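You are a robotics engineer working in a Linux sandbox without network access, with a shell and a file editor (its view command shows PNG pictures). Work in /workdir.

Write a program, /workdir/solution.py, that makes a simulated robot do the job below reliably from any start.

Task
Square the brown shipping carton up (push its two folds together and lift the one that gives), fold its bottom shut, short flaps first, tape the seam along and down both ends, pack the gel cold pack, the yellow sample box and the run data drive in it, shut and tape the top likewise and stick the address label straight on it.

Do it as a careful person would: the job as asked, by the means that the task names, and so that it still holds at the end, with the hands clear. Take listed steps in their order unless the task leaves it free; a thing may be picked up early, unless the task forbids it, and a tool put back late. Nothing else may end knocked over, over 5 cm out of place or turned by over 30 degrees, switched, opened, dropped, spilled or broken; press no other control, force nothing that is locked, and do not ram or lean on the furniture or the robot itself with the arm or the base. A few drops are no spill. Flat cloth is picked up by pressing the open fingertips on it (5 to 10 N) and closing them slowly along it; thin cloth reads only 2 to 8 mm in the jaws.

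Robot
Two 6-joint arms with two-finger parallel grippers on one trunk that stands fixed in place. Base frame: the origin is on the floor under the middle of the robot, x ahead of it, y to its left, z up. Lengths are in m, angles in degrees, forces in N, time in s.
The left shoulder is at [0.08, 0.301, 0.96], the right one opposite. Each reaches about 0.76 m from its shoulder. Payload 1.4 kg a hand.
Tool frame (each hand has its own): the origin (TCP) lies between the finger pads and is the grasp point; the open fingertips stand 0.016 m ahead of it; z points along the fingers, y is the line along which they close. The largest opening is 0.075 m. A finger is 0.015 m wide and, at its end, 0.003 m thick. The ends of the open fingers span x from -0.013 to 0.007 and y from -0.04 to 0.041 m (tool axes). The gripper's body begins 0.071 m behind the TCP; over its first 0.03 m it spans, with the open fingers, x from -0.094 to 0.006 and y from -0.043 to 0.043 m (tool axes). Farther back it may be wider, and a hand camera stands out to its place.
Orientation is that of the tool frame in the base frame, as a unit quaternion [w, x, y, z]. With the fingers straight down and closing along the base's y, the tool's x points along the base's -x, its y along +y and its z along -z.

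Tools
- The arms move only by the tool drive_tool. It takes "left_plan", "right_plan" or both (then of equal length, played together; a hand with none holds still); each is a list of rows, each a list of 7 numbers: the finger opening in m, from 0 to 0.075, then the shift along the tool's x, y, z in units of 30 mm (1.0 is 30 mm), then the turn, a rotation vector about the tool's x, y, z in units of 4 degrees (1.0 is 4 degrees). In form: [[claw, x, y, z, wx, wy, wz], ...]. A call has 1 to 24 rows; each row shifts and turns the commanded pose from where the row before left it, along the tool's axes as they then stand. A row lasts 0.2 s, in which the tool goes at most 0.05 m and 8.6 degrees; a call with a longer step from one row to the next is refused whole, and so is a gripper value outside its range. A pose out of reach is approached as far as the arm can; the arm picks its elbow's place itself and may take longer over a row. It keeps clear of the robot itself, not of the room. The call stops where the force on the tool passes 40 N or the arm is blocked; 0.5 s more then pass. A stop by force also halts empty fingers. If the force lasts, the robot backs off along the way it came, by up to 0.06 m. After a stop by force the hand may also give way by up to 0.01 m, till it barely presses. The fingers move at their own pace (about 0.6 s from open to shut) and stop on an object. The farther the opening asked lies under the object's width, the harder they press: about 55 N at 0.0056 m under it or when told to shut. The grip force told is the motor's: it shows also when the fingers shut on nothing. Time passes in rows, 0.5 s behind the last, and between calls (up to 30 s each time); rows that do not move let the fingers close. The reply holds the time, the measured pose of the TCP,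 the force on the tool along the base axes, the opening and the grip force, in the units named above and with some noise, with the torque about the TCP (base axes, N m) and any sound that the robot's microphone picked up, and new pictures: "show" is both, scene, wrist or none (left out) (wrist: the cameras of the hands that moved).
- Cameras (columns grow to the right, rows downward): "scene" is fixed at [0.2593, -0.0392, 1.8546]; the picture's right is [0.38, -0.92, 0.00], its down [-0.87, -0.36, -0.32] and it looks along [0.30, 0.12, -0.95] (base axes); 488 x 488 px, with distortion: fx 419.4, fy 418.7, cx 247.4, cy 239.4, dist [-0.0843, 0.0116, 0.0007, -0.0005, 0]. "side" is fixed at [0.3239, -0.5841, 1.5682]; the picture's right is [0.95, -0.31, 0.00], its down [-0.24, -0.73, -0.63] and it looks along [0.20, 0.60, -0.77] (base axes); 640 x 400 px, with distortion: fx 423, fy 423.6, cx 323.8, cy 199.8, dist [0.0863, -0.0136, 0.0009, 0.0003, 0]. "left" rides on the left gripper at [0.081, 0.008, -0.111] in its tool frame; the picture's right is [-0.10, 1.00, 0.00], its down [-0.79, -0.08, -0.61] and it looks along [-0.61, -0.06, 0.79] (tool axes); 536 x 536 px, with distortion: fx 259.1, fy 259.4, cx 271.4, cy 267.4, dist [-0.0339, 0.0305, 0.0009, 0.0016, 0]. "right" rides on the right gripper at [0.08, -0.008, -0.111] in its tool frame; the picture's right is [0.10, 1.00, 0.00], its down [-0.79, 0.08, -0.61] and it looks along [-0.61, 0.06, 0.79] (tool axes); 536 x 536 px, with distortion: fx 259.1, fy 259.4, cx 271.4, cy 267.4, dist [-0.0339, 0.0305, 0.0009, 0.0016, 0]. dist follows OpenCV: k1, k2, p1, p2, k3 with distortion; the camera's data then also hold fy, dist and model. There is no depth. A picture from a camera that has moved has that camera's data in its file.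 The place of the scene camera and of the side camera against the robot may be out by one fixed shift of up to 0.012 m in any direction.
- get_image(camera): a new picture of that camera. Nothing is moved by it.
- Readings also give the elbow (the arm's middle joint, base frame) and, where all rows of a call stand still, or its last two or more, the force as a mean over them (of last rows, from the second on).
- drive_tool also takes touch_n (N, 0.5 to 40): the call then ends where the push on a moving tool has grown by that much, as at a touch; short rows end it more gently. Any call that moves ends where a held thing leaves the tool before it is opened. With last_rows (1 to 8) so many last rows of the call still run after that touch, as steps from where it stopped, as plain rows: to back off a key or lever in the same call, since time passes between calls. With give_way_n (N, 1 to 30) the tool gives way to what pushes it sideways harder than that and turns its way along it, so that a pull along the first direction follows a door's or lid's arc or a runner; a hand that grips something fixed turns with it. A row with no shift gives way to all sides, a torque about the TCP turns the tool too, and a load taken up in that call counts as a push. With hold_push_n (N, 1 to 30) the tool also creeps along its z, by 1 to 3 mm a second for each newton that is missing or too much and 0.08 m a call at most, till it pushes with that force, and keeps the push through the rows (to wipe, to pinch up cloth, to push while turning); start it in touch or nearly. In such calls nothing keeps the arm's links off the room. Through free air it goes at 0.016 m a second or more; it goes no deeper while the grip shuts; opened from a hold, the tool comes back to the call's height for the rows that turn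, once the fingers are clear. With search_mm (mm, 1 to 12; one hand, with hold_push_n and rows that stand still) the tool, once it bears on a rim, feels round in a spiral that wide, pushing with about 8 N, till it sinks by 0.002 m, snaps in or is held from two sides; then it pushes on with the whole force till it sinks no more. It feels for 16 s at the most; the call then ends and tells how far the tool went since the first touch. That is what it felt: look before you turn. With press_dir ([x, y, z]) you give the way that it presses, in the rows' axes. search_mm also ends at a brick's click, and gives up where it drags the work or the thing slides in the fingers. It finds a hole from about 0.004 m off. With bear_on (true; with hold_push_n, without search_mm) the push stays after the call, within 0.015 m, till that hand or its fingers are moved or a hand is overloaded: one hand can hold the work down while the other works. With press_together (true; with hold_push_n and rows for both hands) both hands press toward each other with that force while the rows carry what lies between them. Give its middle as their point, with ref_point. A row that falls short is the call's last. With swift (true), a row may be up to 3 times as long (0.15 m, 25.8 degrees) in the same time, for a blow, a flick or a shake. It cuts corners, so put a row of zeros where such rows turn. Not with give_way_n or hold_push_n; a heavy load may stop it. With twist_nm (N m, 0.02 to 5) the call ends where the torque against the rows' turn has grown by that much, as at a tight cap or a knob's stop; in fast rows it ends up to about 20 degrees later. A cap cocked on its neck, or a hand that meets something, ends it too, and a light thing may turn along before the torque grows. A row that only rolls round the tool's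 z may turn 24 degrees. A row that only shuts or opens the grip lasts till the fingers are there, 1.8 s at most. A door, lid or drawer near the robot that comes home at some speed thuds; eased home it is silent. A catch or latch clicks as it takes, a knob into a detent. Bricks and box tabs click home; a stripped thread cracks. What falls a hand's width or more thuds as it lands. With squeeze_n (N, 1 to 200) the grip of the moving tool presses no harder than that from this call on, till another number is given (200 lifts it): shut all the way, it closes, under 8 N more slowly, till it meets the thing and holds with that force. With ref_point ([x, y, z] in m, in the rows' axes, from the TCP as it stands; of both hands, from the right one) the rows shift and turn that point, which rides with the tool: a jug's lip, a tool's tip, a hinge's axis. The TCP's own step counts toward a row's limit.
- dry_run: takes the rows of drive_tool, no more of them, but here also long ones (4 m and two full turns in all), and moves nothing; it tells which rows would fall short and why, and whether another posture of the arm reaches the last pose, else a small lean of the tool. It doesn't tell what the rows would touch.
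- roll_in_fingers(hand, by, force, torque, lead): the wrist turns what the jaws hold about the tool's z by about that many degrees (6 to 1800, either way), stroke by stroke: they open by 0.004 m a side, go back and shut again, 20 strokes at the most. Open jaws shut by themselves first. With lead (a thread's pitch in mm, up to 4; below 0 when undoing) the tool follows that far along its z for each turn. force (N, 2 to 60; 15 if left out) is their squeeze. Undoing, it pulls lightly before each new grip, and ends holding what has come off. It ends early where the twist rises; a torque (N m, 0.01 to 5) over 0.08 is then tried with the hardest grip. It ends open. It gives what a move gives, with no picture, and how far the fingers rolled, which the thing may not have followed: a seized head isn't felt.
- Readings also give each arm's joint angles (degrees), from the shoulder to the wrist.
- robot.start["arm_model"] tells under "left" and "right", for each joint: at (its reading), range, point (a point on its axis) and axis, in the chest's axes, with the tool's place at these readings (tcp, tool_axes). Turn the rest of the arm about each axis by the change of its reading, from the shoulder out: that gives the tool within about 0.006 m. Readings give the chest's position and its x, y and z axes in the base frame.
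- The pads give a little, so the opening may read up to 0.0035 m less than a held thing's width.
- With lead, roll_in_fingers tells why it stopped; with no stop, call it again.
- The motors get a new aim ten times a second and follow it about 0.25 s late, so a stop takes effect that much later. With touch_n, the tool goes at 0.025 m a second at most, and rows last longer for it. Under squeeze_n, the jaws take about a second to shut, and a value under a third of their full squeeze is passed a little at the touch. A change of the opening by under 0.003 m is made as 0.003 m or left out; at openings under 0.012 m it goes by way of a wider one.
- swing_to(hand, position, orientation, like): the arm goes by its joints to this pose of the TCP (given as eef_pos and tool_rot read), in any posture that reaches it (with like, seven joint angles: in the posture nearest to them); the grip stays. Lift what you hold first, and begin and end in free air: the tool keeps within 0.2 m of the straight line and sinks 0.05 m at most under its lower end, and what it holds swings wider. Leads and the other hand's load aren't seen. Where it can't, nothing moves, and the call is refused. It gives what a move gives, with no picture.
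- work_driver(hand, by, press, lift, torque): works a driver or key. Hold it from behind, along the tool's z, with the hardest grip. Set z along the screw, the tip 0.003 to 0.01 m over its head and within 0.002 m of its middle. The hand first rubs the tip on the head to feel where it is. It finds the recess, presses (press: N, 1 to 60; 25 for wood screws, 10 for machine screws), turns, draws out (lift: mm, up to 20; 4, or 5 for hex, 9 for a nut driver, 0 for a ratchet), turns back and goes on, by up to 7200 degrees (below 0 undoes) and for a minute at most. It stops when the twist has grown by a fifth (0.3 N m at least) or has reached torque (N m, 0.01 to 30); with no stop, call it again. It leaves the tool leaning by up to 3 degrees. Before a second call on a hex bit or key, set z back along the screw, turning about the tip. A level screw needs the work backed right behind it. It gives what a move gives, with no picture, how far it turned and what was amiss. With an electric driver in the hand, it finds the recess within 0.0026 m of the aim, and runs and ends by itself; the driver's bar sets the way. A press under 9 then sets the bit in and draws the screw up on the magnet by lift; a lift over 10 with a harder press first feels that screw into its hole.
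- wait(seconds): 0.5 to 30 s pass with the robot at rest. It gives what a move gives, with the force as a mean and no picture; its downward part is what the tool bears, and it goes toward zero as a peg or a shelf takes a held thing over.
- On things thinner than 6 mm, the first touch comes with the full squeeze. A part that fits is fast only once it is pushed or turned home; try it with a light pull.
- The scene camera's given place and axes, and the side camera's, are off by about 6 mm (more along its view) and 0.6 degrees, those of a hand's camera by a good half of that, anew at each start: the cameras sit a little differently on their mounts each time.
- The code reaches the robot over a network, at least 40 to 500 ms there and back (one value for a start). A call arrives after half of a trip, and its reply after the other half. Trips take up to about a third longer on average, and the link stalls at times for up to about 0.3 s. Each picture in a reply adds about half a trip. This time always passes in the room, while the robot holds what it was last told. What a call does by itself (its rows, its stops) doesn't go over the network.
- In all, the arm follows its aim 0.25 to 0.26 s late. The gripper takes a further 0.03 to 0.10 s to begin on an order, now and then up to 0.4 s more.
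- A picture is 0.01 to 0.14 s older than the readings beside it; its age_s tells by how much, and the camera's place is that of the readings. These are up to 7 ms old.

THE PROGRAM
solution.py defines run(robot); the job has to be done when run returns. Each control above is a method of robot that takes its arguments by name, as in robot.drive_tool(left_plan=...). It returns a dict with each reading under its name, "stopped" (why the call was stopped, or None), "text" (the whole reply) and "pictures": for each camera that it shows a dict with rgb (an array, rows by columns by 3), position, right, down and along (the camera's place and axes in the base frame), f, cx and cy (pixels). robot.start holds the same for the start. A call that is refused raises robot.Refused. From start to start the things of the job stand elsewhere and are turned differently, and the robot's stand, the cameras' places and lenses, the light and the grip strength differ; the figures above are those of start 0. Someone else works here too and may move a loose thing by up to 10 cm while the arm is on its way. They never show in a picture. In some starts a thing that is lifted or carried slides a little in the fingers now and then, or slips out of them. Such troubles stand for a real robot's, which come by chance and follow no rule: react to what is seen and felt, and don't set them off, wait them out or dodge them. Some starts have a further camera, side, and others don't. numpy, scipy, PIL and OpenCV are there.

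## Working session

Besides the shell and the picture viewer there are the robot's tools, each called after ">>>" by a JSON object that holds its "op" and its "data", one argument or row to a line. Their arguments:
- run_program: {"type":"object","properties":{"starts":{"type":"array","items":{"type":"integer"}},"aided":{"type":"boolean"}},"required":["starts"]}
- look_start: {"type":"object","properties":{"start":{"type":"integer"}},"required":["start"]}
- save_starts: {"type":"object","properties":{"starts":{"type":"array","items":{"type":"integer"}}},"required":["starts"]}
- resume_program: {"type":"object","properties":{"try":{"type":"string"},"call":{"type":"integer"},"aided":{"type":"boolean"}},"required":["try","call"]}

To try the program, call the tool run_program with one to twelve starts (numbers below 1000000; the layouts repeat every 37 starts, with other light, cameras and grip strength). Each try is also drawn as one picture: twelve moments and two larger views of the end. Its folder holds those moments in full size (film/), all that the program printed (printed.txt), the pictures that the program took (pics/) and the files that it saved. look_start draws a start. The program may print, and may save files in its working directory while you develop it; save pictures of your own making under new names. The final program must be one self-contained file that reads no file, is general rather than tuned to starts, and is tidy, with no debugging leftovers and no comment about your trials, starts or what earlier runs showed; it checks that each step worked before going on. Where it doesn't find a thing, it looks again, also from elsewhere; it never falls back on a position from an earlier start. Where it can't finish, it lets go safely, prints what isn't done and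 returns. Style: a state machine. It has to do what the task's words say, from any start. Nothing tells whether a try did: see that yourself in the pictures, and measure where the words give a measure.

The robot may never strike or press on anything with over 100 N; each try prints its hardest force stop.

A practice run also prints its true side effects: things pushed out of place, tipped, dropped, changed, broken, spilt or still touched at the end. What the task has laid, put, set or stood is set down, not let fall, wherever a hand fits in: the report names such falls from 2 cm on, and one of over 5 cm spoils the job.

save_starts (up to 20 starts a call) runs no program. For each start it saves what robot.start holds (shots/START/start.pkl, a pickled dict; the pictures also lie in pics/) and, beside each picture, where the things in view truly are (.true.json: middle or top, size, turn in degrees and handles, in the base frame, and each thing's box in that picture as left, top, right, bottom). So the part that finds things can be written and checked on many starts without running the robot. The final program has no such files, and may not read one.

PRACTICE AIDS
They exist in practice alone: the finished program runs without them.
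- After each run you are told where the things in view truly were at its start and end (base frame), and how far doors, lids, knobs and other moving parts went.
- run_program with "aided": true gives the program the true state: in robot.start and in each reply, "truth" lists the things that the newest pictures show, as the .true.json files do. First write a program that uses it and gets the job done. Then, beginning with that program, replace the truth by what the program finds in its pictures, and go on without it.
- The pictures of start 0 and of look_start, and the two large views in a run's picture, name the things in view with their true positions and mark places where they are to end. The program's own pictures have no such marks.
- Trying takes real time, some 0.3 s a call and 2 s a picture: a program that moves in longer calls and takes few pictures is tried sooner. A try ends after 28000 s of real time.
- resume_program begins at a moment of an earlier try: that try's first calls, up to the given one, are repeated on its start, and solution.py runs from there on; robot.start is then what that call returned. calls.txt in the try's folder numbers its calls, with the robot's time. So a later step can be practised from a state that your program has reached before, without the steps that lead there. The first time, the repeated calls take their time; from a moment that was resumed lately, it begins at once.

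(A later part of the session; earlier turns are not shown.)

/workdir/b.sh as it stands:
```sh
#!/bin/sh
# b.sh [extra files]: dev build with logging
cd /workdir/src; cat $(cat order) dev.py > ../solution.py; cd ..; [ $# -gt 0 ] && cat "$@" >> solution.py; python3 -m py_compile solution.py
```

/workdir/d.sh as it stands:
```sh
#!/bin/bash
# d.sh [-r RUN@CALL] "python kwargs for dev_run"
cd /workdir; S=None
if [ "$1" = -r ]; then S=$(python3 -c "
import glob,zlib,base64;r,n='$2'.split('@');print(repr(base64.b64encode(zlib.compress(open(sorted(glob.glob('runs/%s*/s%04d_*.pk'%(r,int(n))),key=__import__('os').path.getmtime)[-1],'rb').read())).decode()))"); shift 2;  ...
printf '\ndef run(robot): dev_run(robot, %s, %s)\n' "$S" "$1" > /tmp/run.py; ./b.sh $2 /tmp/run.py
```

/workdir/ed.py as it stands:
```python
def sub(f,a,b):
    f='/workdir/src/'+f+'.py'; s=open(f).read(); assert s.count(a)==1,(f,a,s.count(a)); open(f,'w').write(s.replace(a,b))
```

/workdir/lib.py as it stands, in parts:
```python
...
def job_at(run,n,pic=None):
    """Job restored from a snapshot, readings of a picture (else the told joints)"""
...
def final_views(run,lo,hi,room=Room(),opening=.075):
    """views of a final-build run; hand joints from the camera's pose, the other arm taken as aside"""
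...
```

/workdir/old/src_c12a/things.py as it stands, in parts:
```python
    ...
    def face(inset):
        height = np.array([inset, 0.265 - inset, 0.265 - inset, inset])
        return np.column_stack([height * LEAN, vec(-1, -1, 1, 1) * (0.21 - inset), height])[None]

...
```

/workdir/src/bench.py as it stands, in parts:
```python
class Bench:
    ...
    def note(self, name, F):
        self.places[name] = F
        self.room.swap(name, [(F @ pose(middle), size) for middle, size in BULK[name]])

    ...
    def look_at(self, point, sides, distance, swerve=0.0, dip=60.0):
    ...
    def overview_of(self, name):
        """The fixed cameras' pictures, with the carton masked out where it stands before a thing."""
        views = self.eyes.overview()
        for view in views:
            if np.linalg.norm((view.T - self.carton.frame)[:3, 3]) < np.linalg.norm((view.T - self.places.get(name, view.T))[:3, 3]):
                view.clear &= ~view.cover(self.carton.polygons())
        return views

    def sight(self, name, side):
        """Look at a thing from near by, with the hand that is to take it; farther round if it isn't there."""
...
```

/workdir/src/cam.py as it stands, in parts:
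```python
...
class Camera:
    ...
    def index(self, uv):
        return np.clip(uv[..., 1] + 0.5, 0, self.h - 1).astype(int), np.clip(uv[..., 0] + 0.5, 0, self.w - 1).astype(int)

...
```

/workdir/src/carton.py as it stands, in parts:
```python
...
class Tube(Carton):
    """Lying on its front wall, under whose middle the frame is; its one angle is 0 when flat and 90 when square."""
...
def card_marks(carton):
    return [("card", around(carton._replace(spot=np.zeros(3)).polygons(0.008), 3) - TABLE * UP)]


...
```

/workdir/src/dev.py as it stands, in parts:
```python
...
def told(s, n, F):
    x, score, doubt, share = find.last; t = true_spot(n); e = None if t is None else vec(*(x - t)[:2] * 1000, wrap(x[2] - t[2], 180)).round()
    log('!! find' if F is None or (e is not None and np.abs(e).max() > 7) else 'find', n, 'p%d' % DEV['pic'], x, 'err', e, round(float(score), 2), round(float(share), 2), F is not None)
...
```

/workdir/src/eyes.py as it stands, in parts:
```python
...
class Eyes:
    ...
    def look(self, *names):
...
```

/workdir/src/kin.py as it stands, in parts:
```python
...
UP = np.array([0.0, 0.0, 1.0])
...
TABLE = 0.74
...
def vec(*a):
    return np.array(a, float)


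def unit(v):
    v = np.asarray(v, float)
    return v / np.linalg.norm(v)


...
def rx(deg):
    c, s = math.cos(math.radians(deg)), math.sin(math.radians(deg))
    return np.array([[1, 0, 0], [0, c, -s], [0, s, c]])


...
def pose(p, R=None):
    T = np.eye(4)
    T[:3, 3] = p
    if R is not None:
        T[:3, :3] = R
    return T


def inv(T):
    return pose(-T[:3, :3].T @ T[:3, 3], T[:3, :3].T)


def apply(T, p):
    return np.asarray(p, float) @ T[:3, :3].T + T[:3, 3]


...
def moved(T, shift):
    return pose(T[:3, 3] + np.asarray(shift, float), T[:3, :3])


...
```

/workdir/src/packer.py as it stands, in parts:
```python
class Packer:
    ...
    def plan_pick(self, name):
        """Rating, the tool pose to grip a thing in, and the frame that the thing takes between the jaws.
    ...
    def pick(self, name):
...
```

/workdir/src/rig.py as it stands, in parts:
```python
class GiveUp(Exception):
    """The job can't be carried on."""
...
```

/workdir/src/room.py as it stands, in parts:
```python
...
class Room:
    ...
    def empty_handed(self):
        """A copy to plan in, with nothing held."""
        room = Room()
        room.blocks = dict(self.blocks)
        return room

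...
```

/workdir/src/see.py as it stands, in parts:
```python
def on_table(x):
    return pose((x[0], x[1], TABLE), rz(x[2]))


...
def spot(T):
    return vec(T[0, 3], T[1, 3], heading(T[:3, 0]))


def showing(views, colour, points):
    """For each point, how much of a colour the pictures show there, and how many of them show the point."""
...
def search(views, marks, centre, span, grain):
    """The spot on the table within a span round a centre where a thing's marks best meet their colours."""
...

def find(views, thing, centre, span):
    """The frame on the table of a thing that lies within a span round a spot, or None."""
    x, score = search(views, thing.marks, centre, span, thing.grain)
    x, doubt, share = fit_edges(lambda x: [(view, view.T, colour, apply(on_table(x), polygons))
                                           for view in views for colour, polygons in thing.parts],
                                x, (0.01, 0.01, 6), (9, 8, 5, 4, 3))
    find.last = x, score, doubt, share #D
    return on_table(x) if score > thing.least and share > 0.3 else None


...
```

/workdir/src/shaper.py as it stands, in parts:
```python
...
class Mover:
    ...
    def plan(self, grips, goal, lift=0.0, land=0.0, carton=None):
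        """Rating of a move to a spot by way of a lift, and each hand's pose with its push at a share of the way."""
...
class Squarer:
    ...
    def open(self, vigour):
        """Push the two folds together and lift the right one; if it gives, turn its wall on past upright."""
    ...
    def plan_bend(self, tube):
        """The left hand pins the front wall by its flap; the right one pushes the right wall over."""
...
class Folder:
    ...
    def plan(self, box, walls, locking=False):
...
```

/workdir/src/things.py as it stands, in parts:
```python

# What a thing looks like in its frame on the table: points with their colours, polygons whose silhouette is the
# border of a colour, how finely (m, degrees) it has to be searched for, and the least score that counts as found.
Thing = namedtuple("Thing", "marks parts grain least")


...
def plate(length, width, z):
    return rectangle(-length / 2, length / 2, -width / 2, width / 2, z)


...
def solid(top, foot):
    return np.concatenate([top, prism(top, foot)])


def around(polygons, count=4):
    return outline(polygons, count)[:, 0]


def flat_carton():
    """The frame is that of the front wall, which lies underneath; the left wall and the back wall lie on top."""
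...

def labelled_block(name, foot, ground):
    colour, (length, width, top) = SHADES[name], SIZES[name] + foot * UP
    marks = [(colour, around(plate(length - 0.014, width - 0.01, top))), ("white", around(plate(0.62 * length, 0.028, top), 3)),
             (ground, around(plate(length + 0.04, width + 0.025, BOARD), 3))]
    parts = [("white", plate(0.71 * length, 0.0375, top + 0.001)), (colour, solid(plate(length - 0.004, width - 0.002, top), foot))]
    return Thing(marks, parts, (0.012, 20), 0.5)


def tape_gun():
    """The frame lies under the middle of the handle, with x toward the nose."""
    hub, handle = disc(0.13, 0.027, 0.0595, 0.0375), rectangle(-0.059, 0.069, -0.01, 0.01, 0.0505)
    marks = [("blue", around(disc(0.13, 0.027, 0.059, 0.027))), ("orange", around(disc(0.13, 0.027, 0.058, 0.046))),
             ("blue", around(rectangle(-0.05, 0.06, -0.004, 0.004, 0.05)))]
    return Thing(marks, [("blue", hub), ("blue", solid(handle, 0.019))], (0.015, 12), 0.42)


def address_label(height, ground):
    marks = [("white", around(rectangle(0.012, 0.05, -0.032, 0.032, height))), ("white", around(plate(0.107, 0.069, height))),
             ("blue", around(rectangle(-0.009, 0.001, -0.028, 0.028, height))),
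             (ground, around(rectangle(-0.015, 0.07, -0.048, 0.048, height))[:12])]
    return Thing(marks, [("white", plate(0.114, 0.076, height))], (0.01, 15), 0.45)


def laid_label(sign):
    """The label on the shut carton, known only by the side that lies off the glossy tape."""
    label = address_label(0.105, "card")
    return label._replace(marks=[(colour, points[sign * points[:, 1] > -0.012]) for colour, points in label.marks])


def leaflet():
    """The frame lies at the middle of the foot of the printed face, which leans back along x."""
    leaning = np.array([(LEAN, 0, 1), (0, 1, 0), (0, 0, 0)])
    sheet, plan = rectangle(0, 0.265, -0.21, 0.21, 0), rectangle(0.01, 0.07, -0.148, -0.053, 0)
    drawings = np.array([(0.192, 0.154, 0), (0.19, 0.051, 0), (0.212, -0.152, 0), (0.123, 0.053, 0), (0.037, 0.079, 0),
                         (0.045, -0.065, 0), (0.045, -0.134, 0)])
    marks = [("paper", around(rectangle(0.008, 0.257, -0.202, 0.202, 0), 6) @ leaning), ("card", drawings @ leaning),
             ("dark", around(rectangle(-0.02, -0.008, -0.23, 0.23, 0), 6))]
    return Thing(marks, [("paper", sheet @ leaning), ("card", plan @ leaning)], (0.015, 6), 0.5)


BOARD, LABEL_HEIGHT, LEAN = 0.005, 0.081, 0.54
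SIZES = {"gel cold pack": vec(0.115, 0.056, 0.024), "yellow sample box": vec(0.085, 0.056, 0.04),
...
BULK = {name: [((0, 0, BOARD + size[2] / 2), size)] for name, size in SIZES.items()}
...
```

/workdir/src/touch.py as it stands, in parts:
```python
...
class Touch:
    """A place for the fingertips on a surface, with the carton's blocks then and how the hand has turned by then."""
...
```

```bash
cd /workdir && cat > /tmp/e.py <<'EOF'
from ed import sub
import re
sub('things','''# What a thing looks like in its frame on the table: points with their colours, polygons whose silhouette is the
# border of a colour, how finely (m, degrees) it has to be searched for, and the least score that counts as found.
Thing = namedtuple("Thing", "marks parts grain least")
''','''# A thing in its frame on the table: points with their colours, polygons whose silhouette is the border of a colour, how finely
# (m, degrees) it has to be searched for, the least score that counts as found, and the blocks (middle, size) that fill it.
Thing = namedtuple("Thing", "marks parts grain least bulk", defaults=[None] * 5)
BOARD, LABEL_HEIGHT = 0.005, 0.081
''')
s=open('src/things.py').read()
a=s.index('def labelled_block'); b=s.index('def tape_gun')
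s=s[:a]+'''class Item(namedtuple("Item", "colour size face_up foot ground least", defaults=(True, BOARD, "grey", 0.5))):
    """A thing to be packed, as it lies: a block with a white label on its face."""

    grain = 0.012, 20

    @property
    def marks(self):
        length, width, top = self.size + self.foot * UP
        return [(self.colour, around(plate(length - 0.014, width - 0.01, top))),
                ("white" if self.face_up else self.colour, around(plate(0.62 * length, 0.5 * width, top), 3)),
                (self.ground, around(plate(length + 0.04, width + 0.025, BOARD), 3))]

    @property
    def parts(self):
        length, width, top = self.size + self.foot * UP
        label = [("white", plate(0.71 * length, 0.0375, top + 0.001))] if self.face_up else []
        return label + [(self.colour, solid(plate(length - 0.004, width - 0.002, top), self.foot))]

    @property
    def bulk(self):
        return [((0, 0, self.foot + self.size[2] / 2), self.size)]

    def tumbled(self):
        """Face down, on its side and on its end; in the last two, its face looks along y, one way or the other."""
        return [self._replace(size=self.size[order], face_up=False) for order in ([0, 1, 2], [0, 2, 1], [1, 2, 0])]

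    def upended(self):
        return self.size[2] > self.size[1]


'''+s[b:]
a=s.index('BOARD, LABEL_HEIGHT, LEAN')
s=s[:a]+'''GOODS = {"gel cold pack": Item("blue", vec(0.115, 0.056, 0.024)), "yellow sample box": Item("yellow", vec(0.085, 0.056, 0.04)),
         "run data drive": Item("dark", vec(0.11, 0.054, 0.018))}
THINGS = {**GOODS, "flat carton": flat_carton(), "tape gun": tape_gun(), "leaflet": leaflet(), "address label": fed_label(),
          "tool board": Thing(bulk=[((0.055, 0.075, 0), (0.34, 0.29, 2 * BOARD))]),
          "goods board": Thing(bulk=[((0, 0, 0), (0.18, 0.28, 2 * BOARD))])}
'''
open('src/things.py','w').write(s)
sub('things','''    return Thing(marks, [("blue", hub), ("blue", solid(handle, 0.019))], (0.015, 12), 0.42)
''','''    bulk = [((0.005, 0, 0.034), (0.13, 0.024, 0.035)), ((0.13, 0.027, 0.034), (0.1, 0.1, 0.058)),
            ((0.21, -0.02, 0.034), (0.08, 0.05, 0.058))]
    return Thing(marks, [("blue", hub), ("blue", solid(handle, 0.019))], (0.015, 12), 0.42, bulk)
''')
sub('things','''def laid_label(sign):''','''def fed_label():
    """The label on its feeder."""
    bulk = [((0.026, 0, 0.042), (0.12, 0.12, 0.078)), ((0, 0, LABEL_HEIGHT), (0.114, 0.076, 0.002))]
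    return address_label(LABEL_HEIGHT, "dark")._replace(bulk=bulk)


def laid_label(sign):''')
sub('things','[(LEAN, 0, 1)','[(0.54, 0, 1)')
sub('things','''    return Thing(marks, [("paper", sheet @ leaning), ("card", plan @ leaning)], (0.015, 6), 0.5)
''','''    bulk = [((0.1 + 0.012 * i, 0, 0.022 + 0.044 * i), (0.19 - 0.024 * i, 0.42, 0.044)) for i in range(6)]
    return Thing(marks, [("paper", sheet @ leaning), ("card", plan @ leaning)], (0.015, 6), 0.5, bulk)
''')
sub('see','''def find(views, thing, centre, span):
    """The frame on the table of a thing that lies within a span round a spot, or None."""
''','''def match(views, thing, centre, span):
    """Within a span round a spot, the frame on the table that fits a thing best, and the share of its outline that is seen there."""
''')
sub('see','''    return on_table(x) if score > thing.least and share > 0.3 else None
''','''    return on_table(x), share * (score > thing.least)


def find(views, thing, centre, span):
    F, share = match(views, thing, centre, span)
    return F if share > 0.3 else None
''')
for f in ('job','bench','dev'):
    s=open(f'src/{f}.py').read().replace('SIZES','GOODS'); open(f'src/{f}.py','w').write(s)
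s=open('src/packer.py').read()
s=re.sub(r'SIZES\[(\w+)\]',r'GOODS[\1].size',s).replace('SIZES','GOODS'); open('src/packer.py','w').write(s)
EOF
PYTHONPATH=. python3 /tmp/e.py; grep -n "LEAN" src/*.py | head; cat > /tmp/t.py <<'EOF'
from lib import *
import time
V=final_views('117_start287',463,477)
near=[v for v in V if v.name=='left']; fixed=V[-2:]
for some,nm in ((near+fixed,'all'),(near,'near'),(near[:1]+V[1:3],'first'),(near[1:2]+V[4:6],'second')):
  for name,c in (('yellow sample box',vec(.45,.44,0)),('run data drive',vec(.53,.39,0)),('gel cold pack',vec(.4,.48,0))):
    for it in [GOODS[name]]+GOODS[name].tumbled():
        t=time.time(); F,sh=match(some,it,c,vec(.2,.2,180)); print(nm,name[:6],it.size,it.face_up,spot(F),round(find.last[1],2),round(find.last[3],2),round(time.time()-t,1))
EOF
./p /tmp/t.py
```

```text
src/shaper.py:127:    LEAN = {"left": 18, "right": -2}
src/shaper.py:152:        keys = {"left": [self.finger("left", 0.137, 0, self.LEAN["left"]), self.arc("left", 85), self.arc("left", 122)],
src/shaper.py:153:                "right": [self.finger("right", -0.307, 0, self.LEAN["right"]), self.arc("right", 80), self.arc("right", 122)]}
src/shaper.py:203:            return {"left": self.hand("left", self.finger("left", 0.123 + gap, rise, self.LEAN["left"]), 0.9 * force, down[0]),
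src/shaper.py:204:                    "right": self.hand("right", self.finger("right", y - gap, z + rise, self.LEAN["right"] + 175 * z), force, down[1])}
src/taper.py:16:    LEANS = (0, 7, -7, 14, -14, 20, -20)
src/taper.py:31:        stacks = [[pose(z * UP) @ self.hold(F, grasp, lean) for z in (0, 0.07)] for lean in self.LEANS]
src/taper.py:33:                         for stack, lean in zip(stacks, self.LEANS)])
src/taper.py:53:        T = F @ pose((0, 0, 0.034), rx(self.LEANS[ratings.argmax()])) @ grasp
src/taper.py:120:        arms, T = self.arms, self.hold(F, grasp, self.LEANS[self.ratings(F[None], grasp).argmax()])
all yellow [0.085 0.056 0.04 ] True [0.409 0.469 7.795] 0.33 0.13 0.4
all yellow [0.085 0.056 0.04 ] False [ 0.39   0.483 80.749] 0.84 0.36 0.3
all yellow [0.085 0.04  0.056] False [ 0.389  0.479 69.714] 0.89 0.91 0.2
all yellow [0.056 0.04  0.085] False [ 0.364  0.458 68.056] 0.68 0.27 0.2
all run da [0.11  0.054 0.018] True [   0.531    0.377 -115.128] 0.8 0.63 0.3
all run da [0.11  0.054 0.018] False [  0.327   0.598 -83.225] 0.8 0.13 0.3
all run da [0.11  0.018 0.054] False [ 0.47   0.379 55.496] 0.85 0.24 0.3
all run da [0.054 0.018 0.11 ] False [ 0.453  0.451 61.22 ] 0.92 0.1 0.2
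all gel co [0.115 0.056 0.024] True [ 0.203  0.633 72.674] 0.23 0.04 0.3
all gel co [0.115 0.056 0.024] False [  0.182   0.714 -38.535] 0.18 0.0 0.2
all gel co [0.115 0.024 0.056] False [  0.189   0.723 -98.842] 0.25 0.0 0.2
all gel co [0.056 0.024 0.115] False [   0.21     0.716 -110.538] 0.2 0.0 0.2
near yellow [0.085 0.056 0.04 ] True [ 0.239  0.295 91.936] 0.44 0.05 0.2
near yellow [0.085 0.056 0.04 ] False [ 0.396  0.488 69.832] 0.84 0.48 0.2
near yellow [0.085 0.04  0.056] False [   0.389    0.48  -110.366] 0.87 0.88 0.2
near yellow [0.056 0.04  0.085] False [ 0.364  0.458 68.618] 0.78 0.28 0.2
near run da [0.11  0.054 0.018] True [   0.531    0.377 -116.023] 0.87 0.68 0.2
near run da [0.11  0.054 0.018] False [ 0.325  0.595 97.101] 0.84 0.17 0.2
near run da [0.11  0.018 0.054] False [   0.47     0.38  -126.282] 0.89 0.27 0.2
near run da [0.054 0.018 0.11 ] False [  0.344   0.284 -68.517] 0.94 0.0 0.2
near gel co [0.115 0.056 0.024] True [  0.216   0.301 -38.352] 0.43 0.03 0.2
near gel co [0.115 0.056 0.024] False [  0.194   0.293 -75.901] 0.39 0.0 0.2
near gel co [0.115 0.024 0.056] False [  0.212   0.289 -83.85 ] 0.39 0.0 0.2
near gel co [0.056 0.024 0.115] False [   0.202    0.676 -108.026] 0.41 0.0 0.2
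first yellow [0.085 0.056 0.04 ] True [ 0.395  0.546 83.927] 0.35 0.15 0.2
first yellow [0.085 0.056 0.04 ] False [   0.379    0.477 -111.173] 0.77 0.47 0.1
first yellow [0.085 0.04  0.056] False [   0.389    0.481 -110.811] 0.87 0.75 0.1
first yellow [0.056 0.04  0.085] False [ 0.388  0.479 68.732] 0.59 0.41 0.1
first run da [0.11  0.054 0.018] True [ 0.533  0.381 65.27 ] 0.67 0.57 0.2
first run da [0.11  0.054 0.018] False [ 0.442  0.426 81.389] 0.86 0.06 0.1
first run da [0.11  0.018 0.054] False [  0.42    0.397 -27.205] 0.88 0.11 0.1
first run da [0.054 0.018 0.11 ] False [  0.41    0.391 -30.613] 0.91 0.04 0.1
first gel co [0.115 0.056 0.024] True [  0.547   0.358 131.276] 0.28 0.1 0.2
first gel co [0.115 0.056 0.024] False [   0.229    0.541 -109.162] 0.17 0.0 0.1
first gel co [0.115 0.024 0.056] False [  0.319   0.679 177.123] 0.17 0.0 0.1
first gel co [0.056 0.024 0.115] False [  0.435   0.676 176.223] 0.18 0.0 0.1
second yellow [0.085 0.056 0.04 ] True [   0.403    0.483 -133.256] 0.42 0.3 0.2
second yellow [0.085 0.056 0.04 ] False [  0.377   0.478 -88.286] 0.79 0.49 0.1
second yellow [0.085 0.04  0.056] False [ 0.39   0.48  71.073] 0.87 0.97 0.1
second yellow [0.056 0.04  0.085] False [  0.443   0.511 101.564] 0.61 0.22 0.1
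second run da [0.11  0.054 0.018] True [   0.532    0.377 -115.147] 0.7 0.66 0.2
second run da [0.11  0.054 0.018] False [   0.352    0.304 -115.677] 0.78 0.21 0.1
second run da [0.11  0.018 0.054] False [  0.507   0.321 -27.622] 0.85 0.06 0.1
second run da [0.054 0.018 0.11 ] False [ 0.483  0.438 90.739] 0.91 0.25 0.1
second gel co [0.115 0.056 0.024] True [ 0.498  0.609 41.661] 0.3 0.09 0.2
second gel co [0.115 0.056 0.024] False [   0.218    0.666 -117.033] 0.17 0.0 0.1
second gel co [0.115 0.024 0.056] False [   0.212    0.622 -132.877] 0.17 0.0 0.1
second gel co [0.056 0.024 0.115] False [ 0.18   0.536 65.903] 0.18 0.0 0.1
```

```bash
cd /workdir && cat > /tmp/e.py <<'EOF'
from ed import sub
sub('bench','''        self.places, self.held, self.views = {}, {}, []''','''        self.things, self.places, self.held, self.views = dict(THINGS), {}, {}, []''')
sub('bench','''for middle, size in BULK[name]])''','''for middle, size in self.things[name].bulk])''')
sub('bench','''        """Look at a thing from near by, with the hand that is to take it; farther round if it isn't there."""
        centre = spot(self.places[name])
''','''        """Look at a thing from near by, with the hand that is to take it; farther round if it isn't there."""
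        centre, near, self.things[name] = spot(self.places[name]), [], THINGS[name]
''')
sub('bench','''            views = self.look_at(self.places[name][:3, 3], [side], distance, swerve, dip) + self.overview_of(name)
            for some in (views, views[:1]):
                F = find(some, THINGS[name], centre, vec(*span))
                self.told(name, F) #D
                if F is not None:
                    self.note(name, F)
                    return F
        raise GiveUp("the %s wasn't found again" % name)
''','''            near += self.look_at(self.places[name][:3, 3], [side], distance, swerve, dip)
            for views in (near[-1:] + self.overview_of(name), near[-1:]):
                F = find(views, THINGS[name], centre, vec(*span))
                self.told(name, F) #D
                if F is not None:
                    self.note(name, F)
                    return F
        tumbled = GOODS[name].tumbled() if name in GOODS else []
        fits = [match(near, item, centre, vec(*span)) for item in tumbled]
        log('tumbled', [share for _, share in fits]) #D
        best = np.argmax([0.5] + [share for _, share in fits]) - 1
        if best < 0:
            raise GiveUp("the %s wasn't found again" % name)
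        self.things[name] = tumbled[best]
        self.note(name, fits[best][0])
        return self.places[name]
''')
sub('bench','''        marks, F = (card_marks(self.carton), on_table(self.carton.spot)) if name == "carton" else (THINGS[name].marks, self.places[name])
        views = self.overview_of(name) + self.eyes.look(*targets)
        here, best = (search(views, marks, spot(F), span,''','''        marks, x = (card_marks(self.carton), self.carton.spot) if name == "carton" else (self.things[name].marks, spot(self.places[name]))
        views = self.overview_of(name) + self.eyes.look(*targets)
        here, best = (search(views, marks, x, span,''')
sub('packer','''            half_hidden = labelled_block(name, top - GOODS[name].size[2], "card")._replace(least=0.4)''',
'''            half_hidden = self.bench.things[name]._replace(foot=top - GOODS[name].size[2], ground="card", least=0.4)''')
sub('packer','''        self.bench.sight(name, "left")
        if self.plan_pick(name)[0] > 0.15:
            self.pick(name)
        else:
            self.drag(name)

    def drag(self, name):
        """Slide a thing that lies too far off toward the shoulder, under the fingertips."""
        arms, room, F = self.arms, self.room.empty_handed(), self.bench.places[name]
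        way, top = unit(vec(0.06, 0.3, TABLE) - F[:3, 3]), apply(F, (0, 0, BOARD + GOODS[name].size[2]))
        start, end = Touch(top + 0.008 * way, UP), Touch(top + 0.098 * way, UP)
''','''        F = self.bench.sight(name, "left")
        if self.bench.things[name].upended():
            self.drag(name, -self.facing(name), 0.06)
        elif self.plan_pick(name)[0] > 0.15:
            self.pick(name)
        else:
            self.drag(name, unit(vec(0.06, 0.3, TABLE) - F[:3, 3]), 0.09)

    def facing(self, name):
        """The way in which the label of an upended thing looks."""
        F, item, votes = self.bench.places[name], self.bench.things[name], 0
        length, width, height = item.size
        near = [self.bench.look_at(F[:3, 3], ["left"], 0.35, swerve, 45)[0] for swerve in (50, -50)]
        for view in near + self.bench.overview_of(name):
            slant = unit((inv(F) @ view.T)[:3, 3])[1]
            face = F @ pose((0, np.sign(slant) * width / 2, BOARD + height / 2), rx(90))
            bare, seen = showing([view], item.colour, apply(face, around(plate(0.4 * length, 0.4 * height, 0))))
            votes += slant * (0.45 - bare) @ seen
            log('facing', view.name, slant, bare.mean(), seen.mean()) #D
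        return np.sign(votes) * F[:3, 1]

    def drag(self, name, way, length):
        """Draw the top of a thing along under the fingertips: one that lies flat slides, an upended one tips over."""
        arms, room, F = self.arms, self.room.empty_handed(), self.bench.places[name]
        top = apply(F, (0, 0, BOARD + self.bench.things[name].size[2]))
        start, end = (Touch(top + (0.008 + along) * way, UP) for along in (0, length))
''')
sub('packer','moved(F, 0.09 * way))','moved(F, length * way))')
sub('dev',"('reply', 'robot', 'views', 'entries')","('reply', 'robot', 'views', 'entries', 'things')")
EOF
PYTHONPATH=. python3 /tmp/e.py; grep -n "def needs" -A6 src/*.py; cat src/room.py | sed -n 1,129p
```

```text
src/shaper.py:7:def needs(value, what):
src/shaper.py-8-    log('rating', what, value) #D
src/shaper.py-9-    if value < -0.3:
src/shaper.py-10-        raise GiveUp("the arms can't reach to " + what)
src/shaper.py-11-
src/shaper.py-12-
src/shaper.py-13-class Mover:


# The balls at the square end of the gripper's body, whose corners stand out of them.
HEEL = slice(10, 12)


def hand_balls(opening):
    """Balls (x, y, z, radius in the tool frame) that fill the gripper; the first four are the fingers' ends."""
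    y = opening / 2
    pairs = [(-0.003, y + 0.002, 0.008, 0.008), (-0.010, y + 0.002, -0.015, 0.014), (-0.008, y, -0.048, 0.016),
             (-0.05, y, -0.054, 0.021), (-0.018, 0.019, -0.090, 0.027), (-0.070, 0.019, -0.090, 0.027)]
    balls = [(x, s * side, z, r) for x, side, z, r in pairs for s in (1, -1)]
    return np.array(balls + [(-0.044, 0, -0.125, 0.036), (0.081, 0, -0.111, 0.021), (0.03, 0, -0.122, 0.014)])


def apart(some, others):
    """Least gap between two sets of balls, for each row of their centres."""
    a, a_radii, b, b_radii = map(np.float32, (*some, *others))
    squares = (a * a).sum(2)[:, :, None] + (b * b).sum(2)[:, None] - 2 * a @ b.transpose(0, 2, 1)
    return (np.sqrt(np.abs(squares)) - (a_radii[:, None] + b_radii)).min((1, 2))


def shy(balls):
    """The robot keeps its arms some way from each other, but for the fingers' ends."""
    centres, radii = balls
    return centres, radii + np.r_[[0] * 4, [0.009] * 11, [0] * (len(radii) - 26), [0.015] * 11]


class Room:
    """What stands around the arms, as named blocks, and how far the arms keep from it."""

    def __init__(self):
        self.blocks = {}
        self.put("stand", pose((0.03, 0, 0.82)), (0.28, 0.88, 0.085))
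        self.put("pole", pose((-0.07, 0, 1.4)), (0.07, 0.07, 1.0))
        self.load = {side: np.zeros((0, 4)) for side in SIDES}
        self.fence_pole()

    def fence_pole(self):
        """The robot keeps its right wrist some way off the pole, and judges that by its own readings."""
        true, read = (arm_points("right", vec(95, 4, 130, -50, 135, 0), faults)[3][0] for faults in (FAULTS["right"], AS_READ))
        self.put("pole's fence", pose(vec(-0.057, 0, 1.4) + true - read), (0.08, 0.08, 1.0))

    def put(self, name, T, size):
        self.blocks[name] = (np.float32(inv(T)[:3]), np.float32(size)[:, None] / 2)

    def drop(self, *prefixes):
        self.blocks = {name: b for name, b in self.blocks.items() if not name.startswith(prefixes)}

    def swap(self, prefix, blocks):
        self.drop(prefix)
        for i, (T, size) in enumerate(blocks):
            self.put("%s %d" % (prefix, i), T, size)

    def empty_handed(self):
        """A copy to plan in, with nothing held."""
        room = Room()
        room.blocks = dict(self.blocks)
        return room

    def balls(self, side, Q, opening):
        shoulder, elbow, pitch, wrist, T, motor = arm_points(side, Q)
        hand = np.vstack([hand_balls(opening), self.load[side]])
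        links = [motor, wrist, pitch] + [elbow + (pitch - elbow) * t for t in (0, 0.25, 0.5, 0.75)]
        links += [shoulder + (elbow - shoulder) * t for t in (0.72, 0.48, 0.24, 0)]
        centres = hand[:, :3] @ T[:, :3, :3].transpose(0, 2, 1) + T[:, None, :3, 3]
        radii = np.r_[hand[:, 3], 0.034, 0.043, 0.043, 0.05, 0.042, 0.036, 0.036, 0.04, 0.04, 0.04, 0.052]
        return np.concatenate([centres, np.stack(links, 1)], 1), radii

    def posed(self, side, T, opening=0.0):
        return self.balls(side, ik(side, T)[0], opening)

    def distance(self, points, skip=()):
        """Signed distance of points from the nearest block."""
        columns = np.ascontiguousarray(points.reshape(-1, 3).T, np.float32)
        least = np.ones(columns.shape[1], np.float32)
        for name, (back, half) in self.blocks.items():
            if not name.startswith(skip):
                d = np.abs(back[:, :3] @ columns + back[:, 3:]) - half
                least = np.minimum(least, np.sqrt((np.maximum(d, 0) ** 2).sum(0)) + np.minimum(d.max(0), 0))
        return least.reshape(points.shape[:-1])

    def clearance(self, side, Q, opening, other=None, skip=(), touch=()):
        """Least gap for each row of joint angles; only the fingers' ends may meet the blocks in touch."""
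        centres, radii = self.balls(side, Q, opening)
        gap = self.distance(centres, skip) - radii
        gap[:, HEEL] = np.minimum(gap[:, HEEL], centres[:, HEEL, 2] - TABLE - 0.047)
        if touch:
            gap[:, :4] = self.distance(centres[:, :4], skip + touch) - radii[:4]
        gap = np.minimum(gap[:, :-1].min(1), apart((centres[:, :-11], radii[:-11]), (centres[:, -3:], radii[-3:] + 0.02)))
        return gap if other is None else np.minimum(gap, apart(shy((centres, radii)), shy(other)))

    def route(self, side, start, goal, opening, other):
        """Joint angles to pass through from start to goal, clear of the room and of the other arm."""
        def gaps(Q):
            return np.array([self.clearance(side, Q, opening, other, skip) for skip in ((), ("carton",))])

        ends = [np.maximum(gaps(q[None]), -0.02) - 0.004 for q in (start, goal)]

        def cost(nodes):
            Q = np.vstack([np.linspace(a, b, int(np.abs(b - a).max() / 2.5) + 2) for a, b in zip(nodes, nodes[1:])])
            gone = np.r_[0, np.cumsum(np.linalg.norm(np.diff(arm_points(side, Q)[4][:, :3, 3], axis=0), axis=1))]
            outreach = arm_points(side, Q * vec(0, 1, 1, 1, 1, 1), AS_READ)[3][:, 0] - 0.06
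            wanted = np.minimum(0.035, np.minimum(ends[0] + 0.2 * gone, ends[1] + 0.2 * (gone[-1] - gone)))
            short = max(0.0, (wanted - gaps(Q)).max(), min(0.06, outreach[0]) - outreach.min() - 0.005)
            turn = sum(np.abs(b - a).max() for a, b in zip(nodes, nodes[1:]))
            return gone[-1] + turn / 300 + (1 + 100 * short if short else 0), short

        def raised(q, by):
            return np.clip(q - by * vec(0, 1, 0.35, -0.6, 0, 0), Q_LOW + 3, Q_HIGH - 3)

        best = [start, goal]
        least, short = cost(best)
        if not short:
            return best
        random = np.random.default_rng(0)
        for n in range(260):
            if n < 16:
                middle = [raised(start, (0, 12, 25, 45)[n % 4]), raised(goal, (0, 12, 25, 45)[n // 4])]
            else:
                around = best[1:-1] if n % 2 and len(best) > 2 else [raised(start, 25), raised(goal, 25)]
                spread = random.choice([6, 15, 30])
                middle = [np.clip(q + random.normal(0, spread, 6), Q_LOW + 3, Q_HIGH - 3) for q in around]
            value, lack = cost([start, *middle, goal])
            if value < least:
                best, least, short = [start, *middle, goal], value, lack
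            if not short and n >= 15:
                break
        return best if short < 0.015 else None
```

```bash
cd /workdir && sed -n 1,122p src/shaper.py; cat > /tmp/e.py <<'EOF'
from ed import sub
sub('shaper','''    def plan_bend(self, tube):
        """The left hand pins the front wall by its flap; the right one pushes the right wall over."""
''','''    def plan_bend(self, tube):
        """The pin goes near the middle of the wall; where room is short, wherever there is the most."""
        middle = np.interp(tube.spot[2], (5, 18), (0.01, -0.04))
        plans = [self.plan_pinned(tube, middle)]
        if plans[0][0] < 0.1:
            plans += [self.plan_pinned(tube, middle - y) for y in (0.03, 0.06)]
        return max(plans, key=lambda plan: plan[0])

    def plan_pinned(self, tube, y):
        """The left hand pins the front wall by its flap; the right one pushes the right wall over."""
''')
sub('shaper','vec(-0.121, np.interp(tube.spot[2], (5, 18), (0.01, -0.04)), 0.004)','vec(-0.121, y, 0.004)')
EOF
PYTHONPATH=. python3 /tmp/e.py; cat > /tmp/t.py <<'EOF'
from lib import *
import time
job=job_at('095_start207',44); s=job.squarer
for x in (0.39,0.40,0.41,0.43):
  for h in (-4,2,8,14):
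    t=time.time(); print(x,h,[round(float(s.plan_pinned(Tube(vec(x,0.092,h),(60,)),y)[0]),2) for y in (0.09,0.05,0.01,-0.02,-0.05,-0.08,-0.1)],round(time.time()-t,1))
EOF
./p /tmp/t.py
```

```text
def stations(headings):
    return grid(np.arange(0.33, 0.57, 0.01), np.arange(-0.14, 0.27, 0.01), headings)


def needs(value, what):
    log('rating', what, value) #D
    if value < -0.3:
        raise GiveUp("the arms can't reach to " + what)


class Mover:
    """Moves the carton between two fingertips."""

    def __init__(self, bench):
        self.bench, self.arms = bench, bench.arms

    def plan(self, grips, goal, lift=0.0, land=0.0, carton=None):
        """Rating of a move to a spot by way of a lift, and each hand's pose with its push at a share of the way."""
        carton = carton or self.bench.carton

        def touch(side, share, height):
            (point, normal), way = grips[side], share * (goal - carton.spot)
            F = moved(carton._replace(spot=carton.spot + way).frame, height * UP)
            blocks = [(F @ pose(point - END * normal), (0.3, 2 * END, 0.3))] if land else carton.blocks(F)
            return Touch(apply(F, point), F[:3, :3] @ normal, blocks, rz(way[2]))

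        R, value = attitudes(self.arms, both(lambda side: [touch(side, 0, 0).off(0.025), touch(side, 0, 0), touch(side, 0.5, lift),
                                                           touch(side, 1, land), touch(side, 1, land).off(0.025)]), cornered)
        return value, lambda side, share, height, push=0.0, gap=0.0: touch(side, share, height).off(gap).pressed(R[side], push, 0.6 * (height > 0))

    def convey(self, grips, goal, push, lift=0.0, land=0.0):
        """With a height to land at, the carton is given time to swing round the fingertips. It is let slip the last
        millimetres: pressed on the table, it would slide between them under the full squeeze and go askew."""
        arms, (value, hand) = self.arms, self.plan(grips, goal, lift, land)
        needs(value, "move the carton")
        arms.claw = both(lambda side: 0.0)
        self.bench.approach(both(lambda side: hand(side, 0, 0, gap=0.03)[0]))
        arms.settle(both(lambda side: hand(side, 0, 0, gap=0.014)[0]))
        arms.move(both(lambda side: [hand(side, 0, 0), hand(side, 0, 0, push)]), 0.008)
        self.bench.peek('squeezed') #D
        arms.move(both(lambda side: [hand(side, share, lift, push) for share in np.linspace(0, 1, 6)]), 0.009, 3)
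        self.bench.peek('conveyed') #D
        if land:
            arms.hold(2.5)
        low = land + (0.012 if land else 0.3 * lift)
        arms.move(both(lambda side: hand(side, 1, low, push)), 0.008)
        self.bench.peek('landed') #D
        arms.move(both(lambda side: hand(side, 1, low, gap=0.004)), 0.004)
        arms.move(both(lambda side: hand(side, 1, low, gap=0.03)), 0.008)

    def station(self, rating, headings, limits=None, skip=()):
        """The spot, free and not far off, at which the standing carton is rated best."""
        spots = stations(headings)
        free = self.bench.floor_room(spots, around(plate(0.185, 0.255, 0), 6), 0.035, skip) / 0.015
        spots, free = spots[free > min(0, free.max() - 0.5)], free[free > min(0, free.max() - 0.5)]
        costs = np.linalg.norm((spots - self.bench.carton.spot) / (1.5, 1.5, 400), axis=1)
        goal, value = best_spot(spots, free if limits is None else np.minimum(free, limits(spots)), costs, rating)
        log('station', goal, value) #D
        return goal, value

    def bring(self, rating, headings, limits=None, skip=()):
        """Move the standing carton to a station unless it is nearly as well placed already."""
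        goal, best = self.station(rating, headings, limits, skip)
        for lead in (0.004, 0.008, 0.013, 0.013):
            carton = self.bench.carton
            if rating(carton.spot) > min(best, 0.8) - 0.3 and apply(inv(self.bench.brink), carton.polygons())[..., 0].min() > -0.05:
                return
            if carton.is_loose():
                self.tip(goal)
            else:
                self.hop(goal, lead)
            self.bench.see_carton()

    def hop(self, goal, lead):
        """Take the standing carton by its short or its long walls as far toward a spot as the arms can follow.
        If it slides on the table, it trails the hands, which lead it by so much."""
        carton, lift = self.bench.carton, 0.015 if self.bench.carton.LEGS else 0.0
        hops = [(both(lambda side: on_wall(walls[side], 0.015)), carton.spot + share * (goal - carton.spot), share)
                for walls in (SHORT, LONG) for share in (1, 0.8, 0.6, 0.4, 0.2)]
        grips, goal, _ = max(hops, key=lambda hop: 3 * min(self.plan(*hop[:2], lift)[0], 0.5) + hop[2])
        lag = 0 if lift else lead / (np.linalg.norm((goal - carton.spot) * (1, 1, 0.0015)) + 0.001)
        self.convey(grips, goal + lag * (goal - carton.spot), 6.5, lift)
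        self.bench.note_carton(carton._replace(spot=goal))

    def plan_tip(self, goal):
        """Rating and the left hand's poses for tipping the open tube on its far end by a long flap, to stand at a spot."""
        carton = self.bench.carton
        lying = isinstance(carton, Tube)
        here, there = (spot(on_table(x) @ pose((ahead, 0, 0))) for x, ahead in ((carton.spot, 0.1355 if lying else -0.088), (goal, -0.088)))
        grips = np.array([pose((0, y, 0), aim(yaw, 90, 90)) for y in (0, -0.03, 0.03) for yaw in (-30, -20, -38, -10)])

        def hand(share, tilt, lift=0.0, bend=0.0, dip=0.0, gap=0.0):
            edge = on_table(here + share * (there - here)) @ pose(lift * UP, ry(tilt))
            return edge @ pose((-0.186, 0.0008 * bend, 0.174), ry(-bend)) @ pose((-0.07 - gap, 0, 0), ry(dip)) @ grips

        tilt, dip, raised = (0, 12, 18) if lying else (90, -15, 70)
        stacks = [hand(0, tilt, dip=dip, gap=0.05), hand(0, tilt, dip=dip), hand(0, raised, 0.005), hand(0.5, raised / 2 + 25, 0.012),
                  hand(1, 50, 0.012), hand(1, 62), hand(1, 76, bend=6), hand(1, 90, bend=15), hand(1, 90, dip=-22, gap=0.04)]
        ratings = rate(self.bench.room, "left", stacks, 0.04, touch=(), skip=("carton",)) - np.arange(len(grips)) / 100
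        return ratings.max(), [stack[ratings.argmax()] for stack in stacks]

    def tip(self, goal):
        """Till a flap is folded in, the walls would fold up under a squeeze; so the tube is moved by one flap."""
        arms, (value, path) = self.arms, self.plan_tip(goal)
        needs(value, "stand the carton up")
        self.bench.stand_aside("right")
        arms.claw["left"] = 0.045
        self.bench.approach({"left": path[0]})
        arms.settle({"left": path[0]})
        arms.move({"left": path[1]}, 0.012)
        arms.grip("left", 0.0, squeeze_n=30)
        self.bench.peek('pinched %.4f' % arms.width('left')) #D
        if arms.width("left") > 0.0005:
            arms.move({"left": path[2:-1]}, 0.014, 4)
            self.bench.note_carton(Inverted(goal, (0,) * 4))
        self.bench.peek('tipped %.4f' % arms.width('left')) #D
        arms.grip("left", 0.07, squeeze_n=200)
        arms.move({"left": arms.at("left") @ pose((0, 0, -0.05))})


0.39 -4 [-0.03, -0.18, -0.32, -0.3, -0.23, -0.38, -0.42] 0.3
0.39 2 [-0.56, -0.46, -0.26, -0.16, -0.11, -0.09, -0.08] 0.3
0.39 8 [-1.02, -0.66, -0.27, -0.12, 0.01, 0.06, -0.06] 0.3
0.39 14 [-1.01, -0.31, -0.15, -0.08, 0.05, 0.12, 0.13] 0.3
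0.4 -4 [-0.07, -0.18, -0.32, -0.3, -0.11, -0.3, -0.64] 0.3
0.4 2 [-0.41, -0.22, -0.39, -0.07, -0.04, -0.04, -0.19] 0.3
0.4 8 [-0.56, -0.38, -0.26, -0.12, 0.01, 0.06, 0.05] 0.3
0.4 14 [-0.86, -0.06, -0.09, -0.08, 0.07, 0.26, 0.26] 0.3
0.41 -4 [0.06, -0.01, -0.04, 0.05, -0.13, -0.15, -0.21] 0.3
0.41 2 [-0.16, -0.1, -0.08, 0.01, -0.04, -0.02, 0.08] 0.3
0.41 8 [-0.29, 0.0, -0.26, 0.03, 0.05, 0.16, 0.29] 0.3
0.41 14 [-0.53, -0.02, -0.04, 0.15, 0.26, 0.35, 0.4] 0.3
0.43 -4 [0.28, 0.1, 0.28, 0.18, 0.28, 0.28, 0.25] 0.3
0.43 2 [0.29, 0.13, 0.31, 0.14, 0.26, 0.23, 0.37] 0.3
0.43 8 [0.12, 0.23, 0.17, 0.16, 0.34, 0.34, 0.48] 0.3
0.43 14 [-0.08, 0.24, 0.39, 0.37, 0.46, 0.56, 0.68] 0.3
```

```bash
cd /workdir && PYTHONPATH=. python3 -c "
from ed import sub
sub('shaper','if value < -0.3:','if value < -0.45:')"; grep -v "drive_tool$\|get_image$\|wait$" runs/117_start291/calls.txt; wc -l runs/117_*/calls.txt; for r in runs/117_*; do echo $r $(grep -c swing $r/calls.txt); done; ./d.sh "again=6, most=5"; df -h . | tail -1
```

```text
103 216.4 s swing_to
104 217.5 s swing_to
231 416.5 s swing_to
255 455.3 s swing_to
685 1178.6 s swing_to
695 1191.6 s swing_to
   855 runs/117_start280/calls.txt
   107 runs/117_start281/calls.txt
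   900 runs/117_start283/calls.txt
   756 runs/117_start284/calls.txt
   743 runs/117_start285/calls.txt
   781 runs/117_start286/calls.txt
   475 runs/117_start287/calls.txt
   753 runs/117_start288/calls.txt
   767 runs/117_start289/calls.txt
   774 runs/117_start290/calls.txt
   764 runs/117_start291/calls.txt
   769 runs/117_start292/calls.txt
  8444 total
runs/117_start280 2
runs/117_start281 0
runs/117_start283 14
runs/117_start284 0
runs/117_start285 2
runs/117_start286 2
runs/117_start287 0
runs/117_start288 4
runs/117_start289 2
runs/117_start290 6
runs/117_start291 6
runs/117_start292 0
/dev/vda        252G   13G   69G  16% /
```

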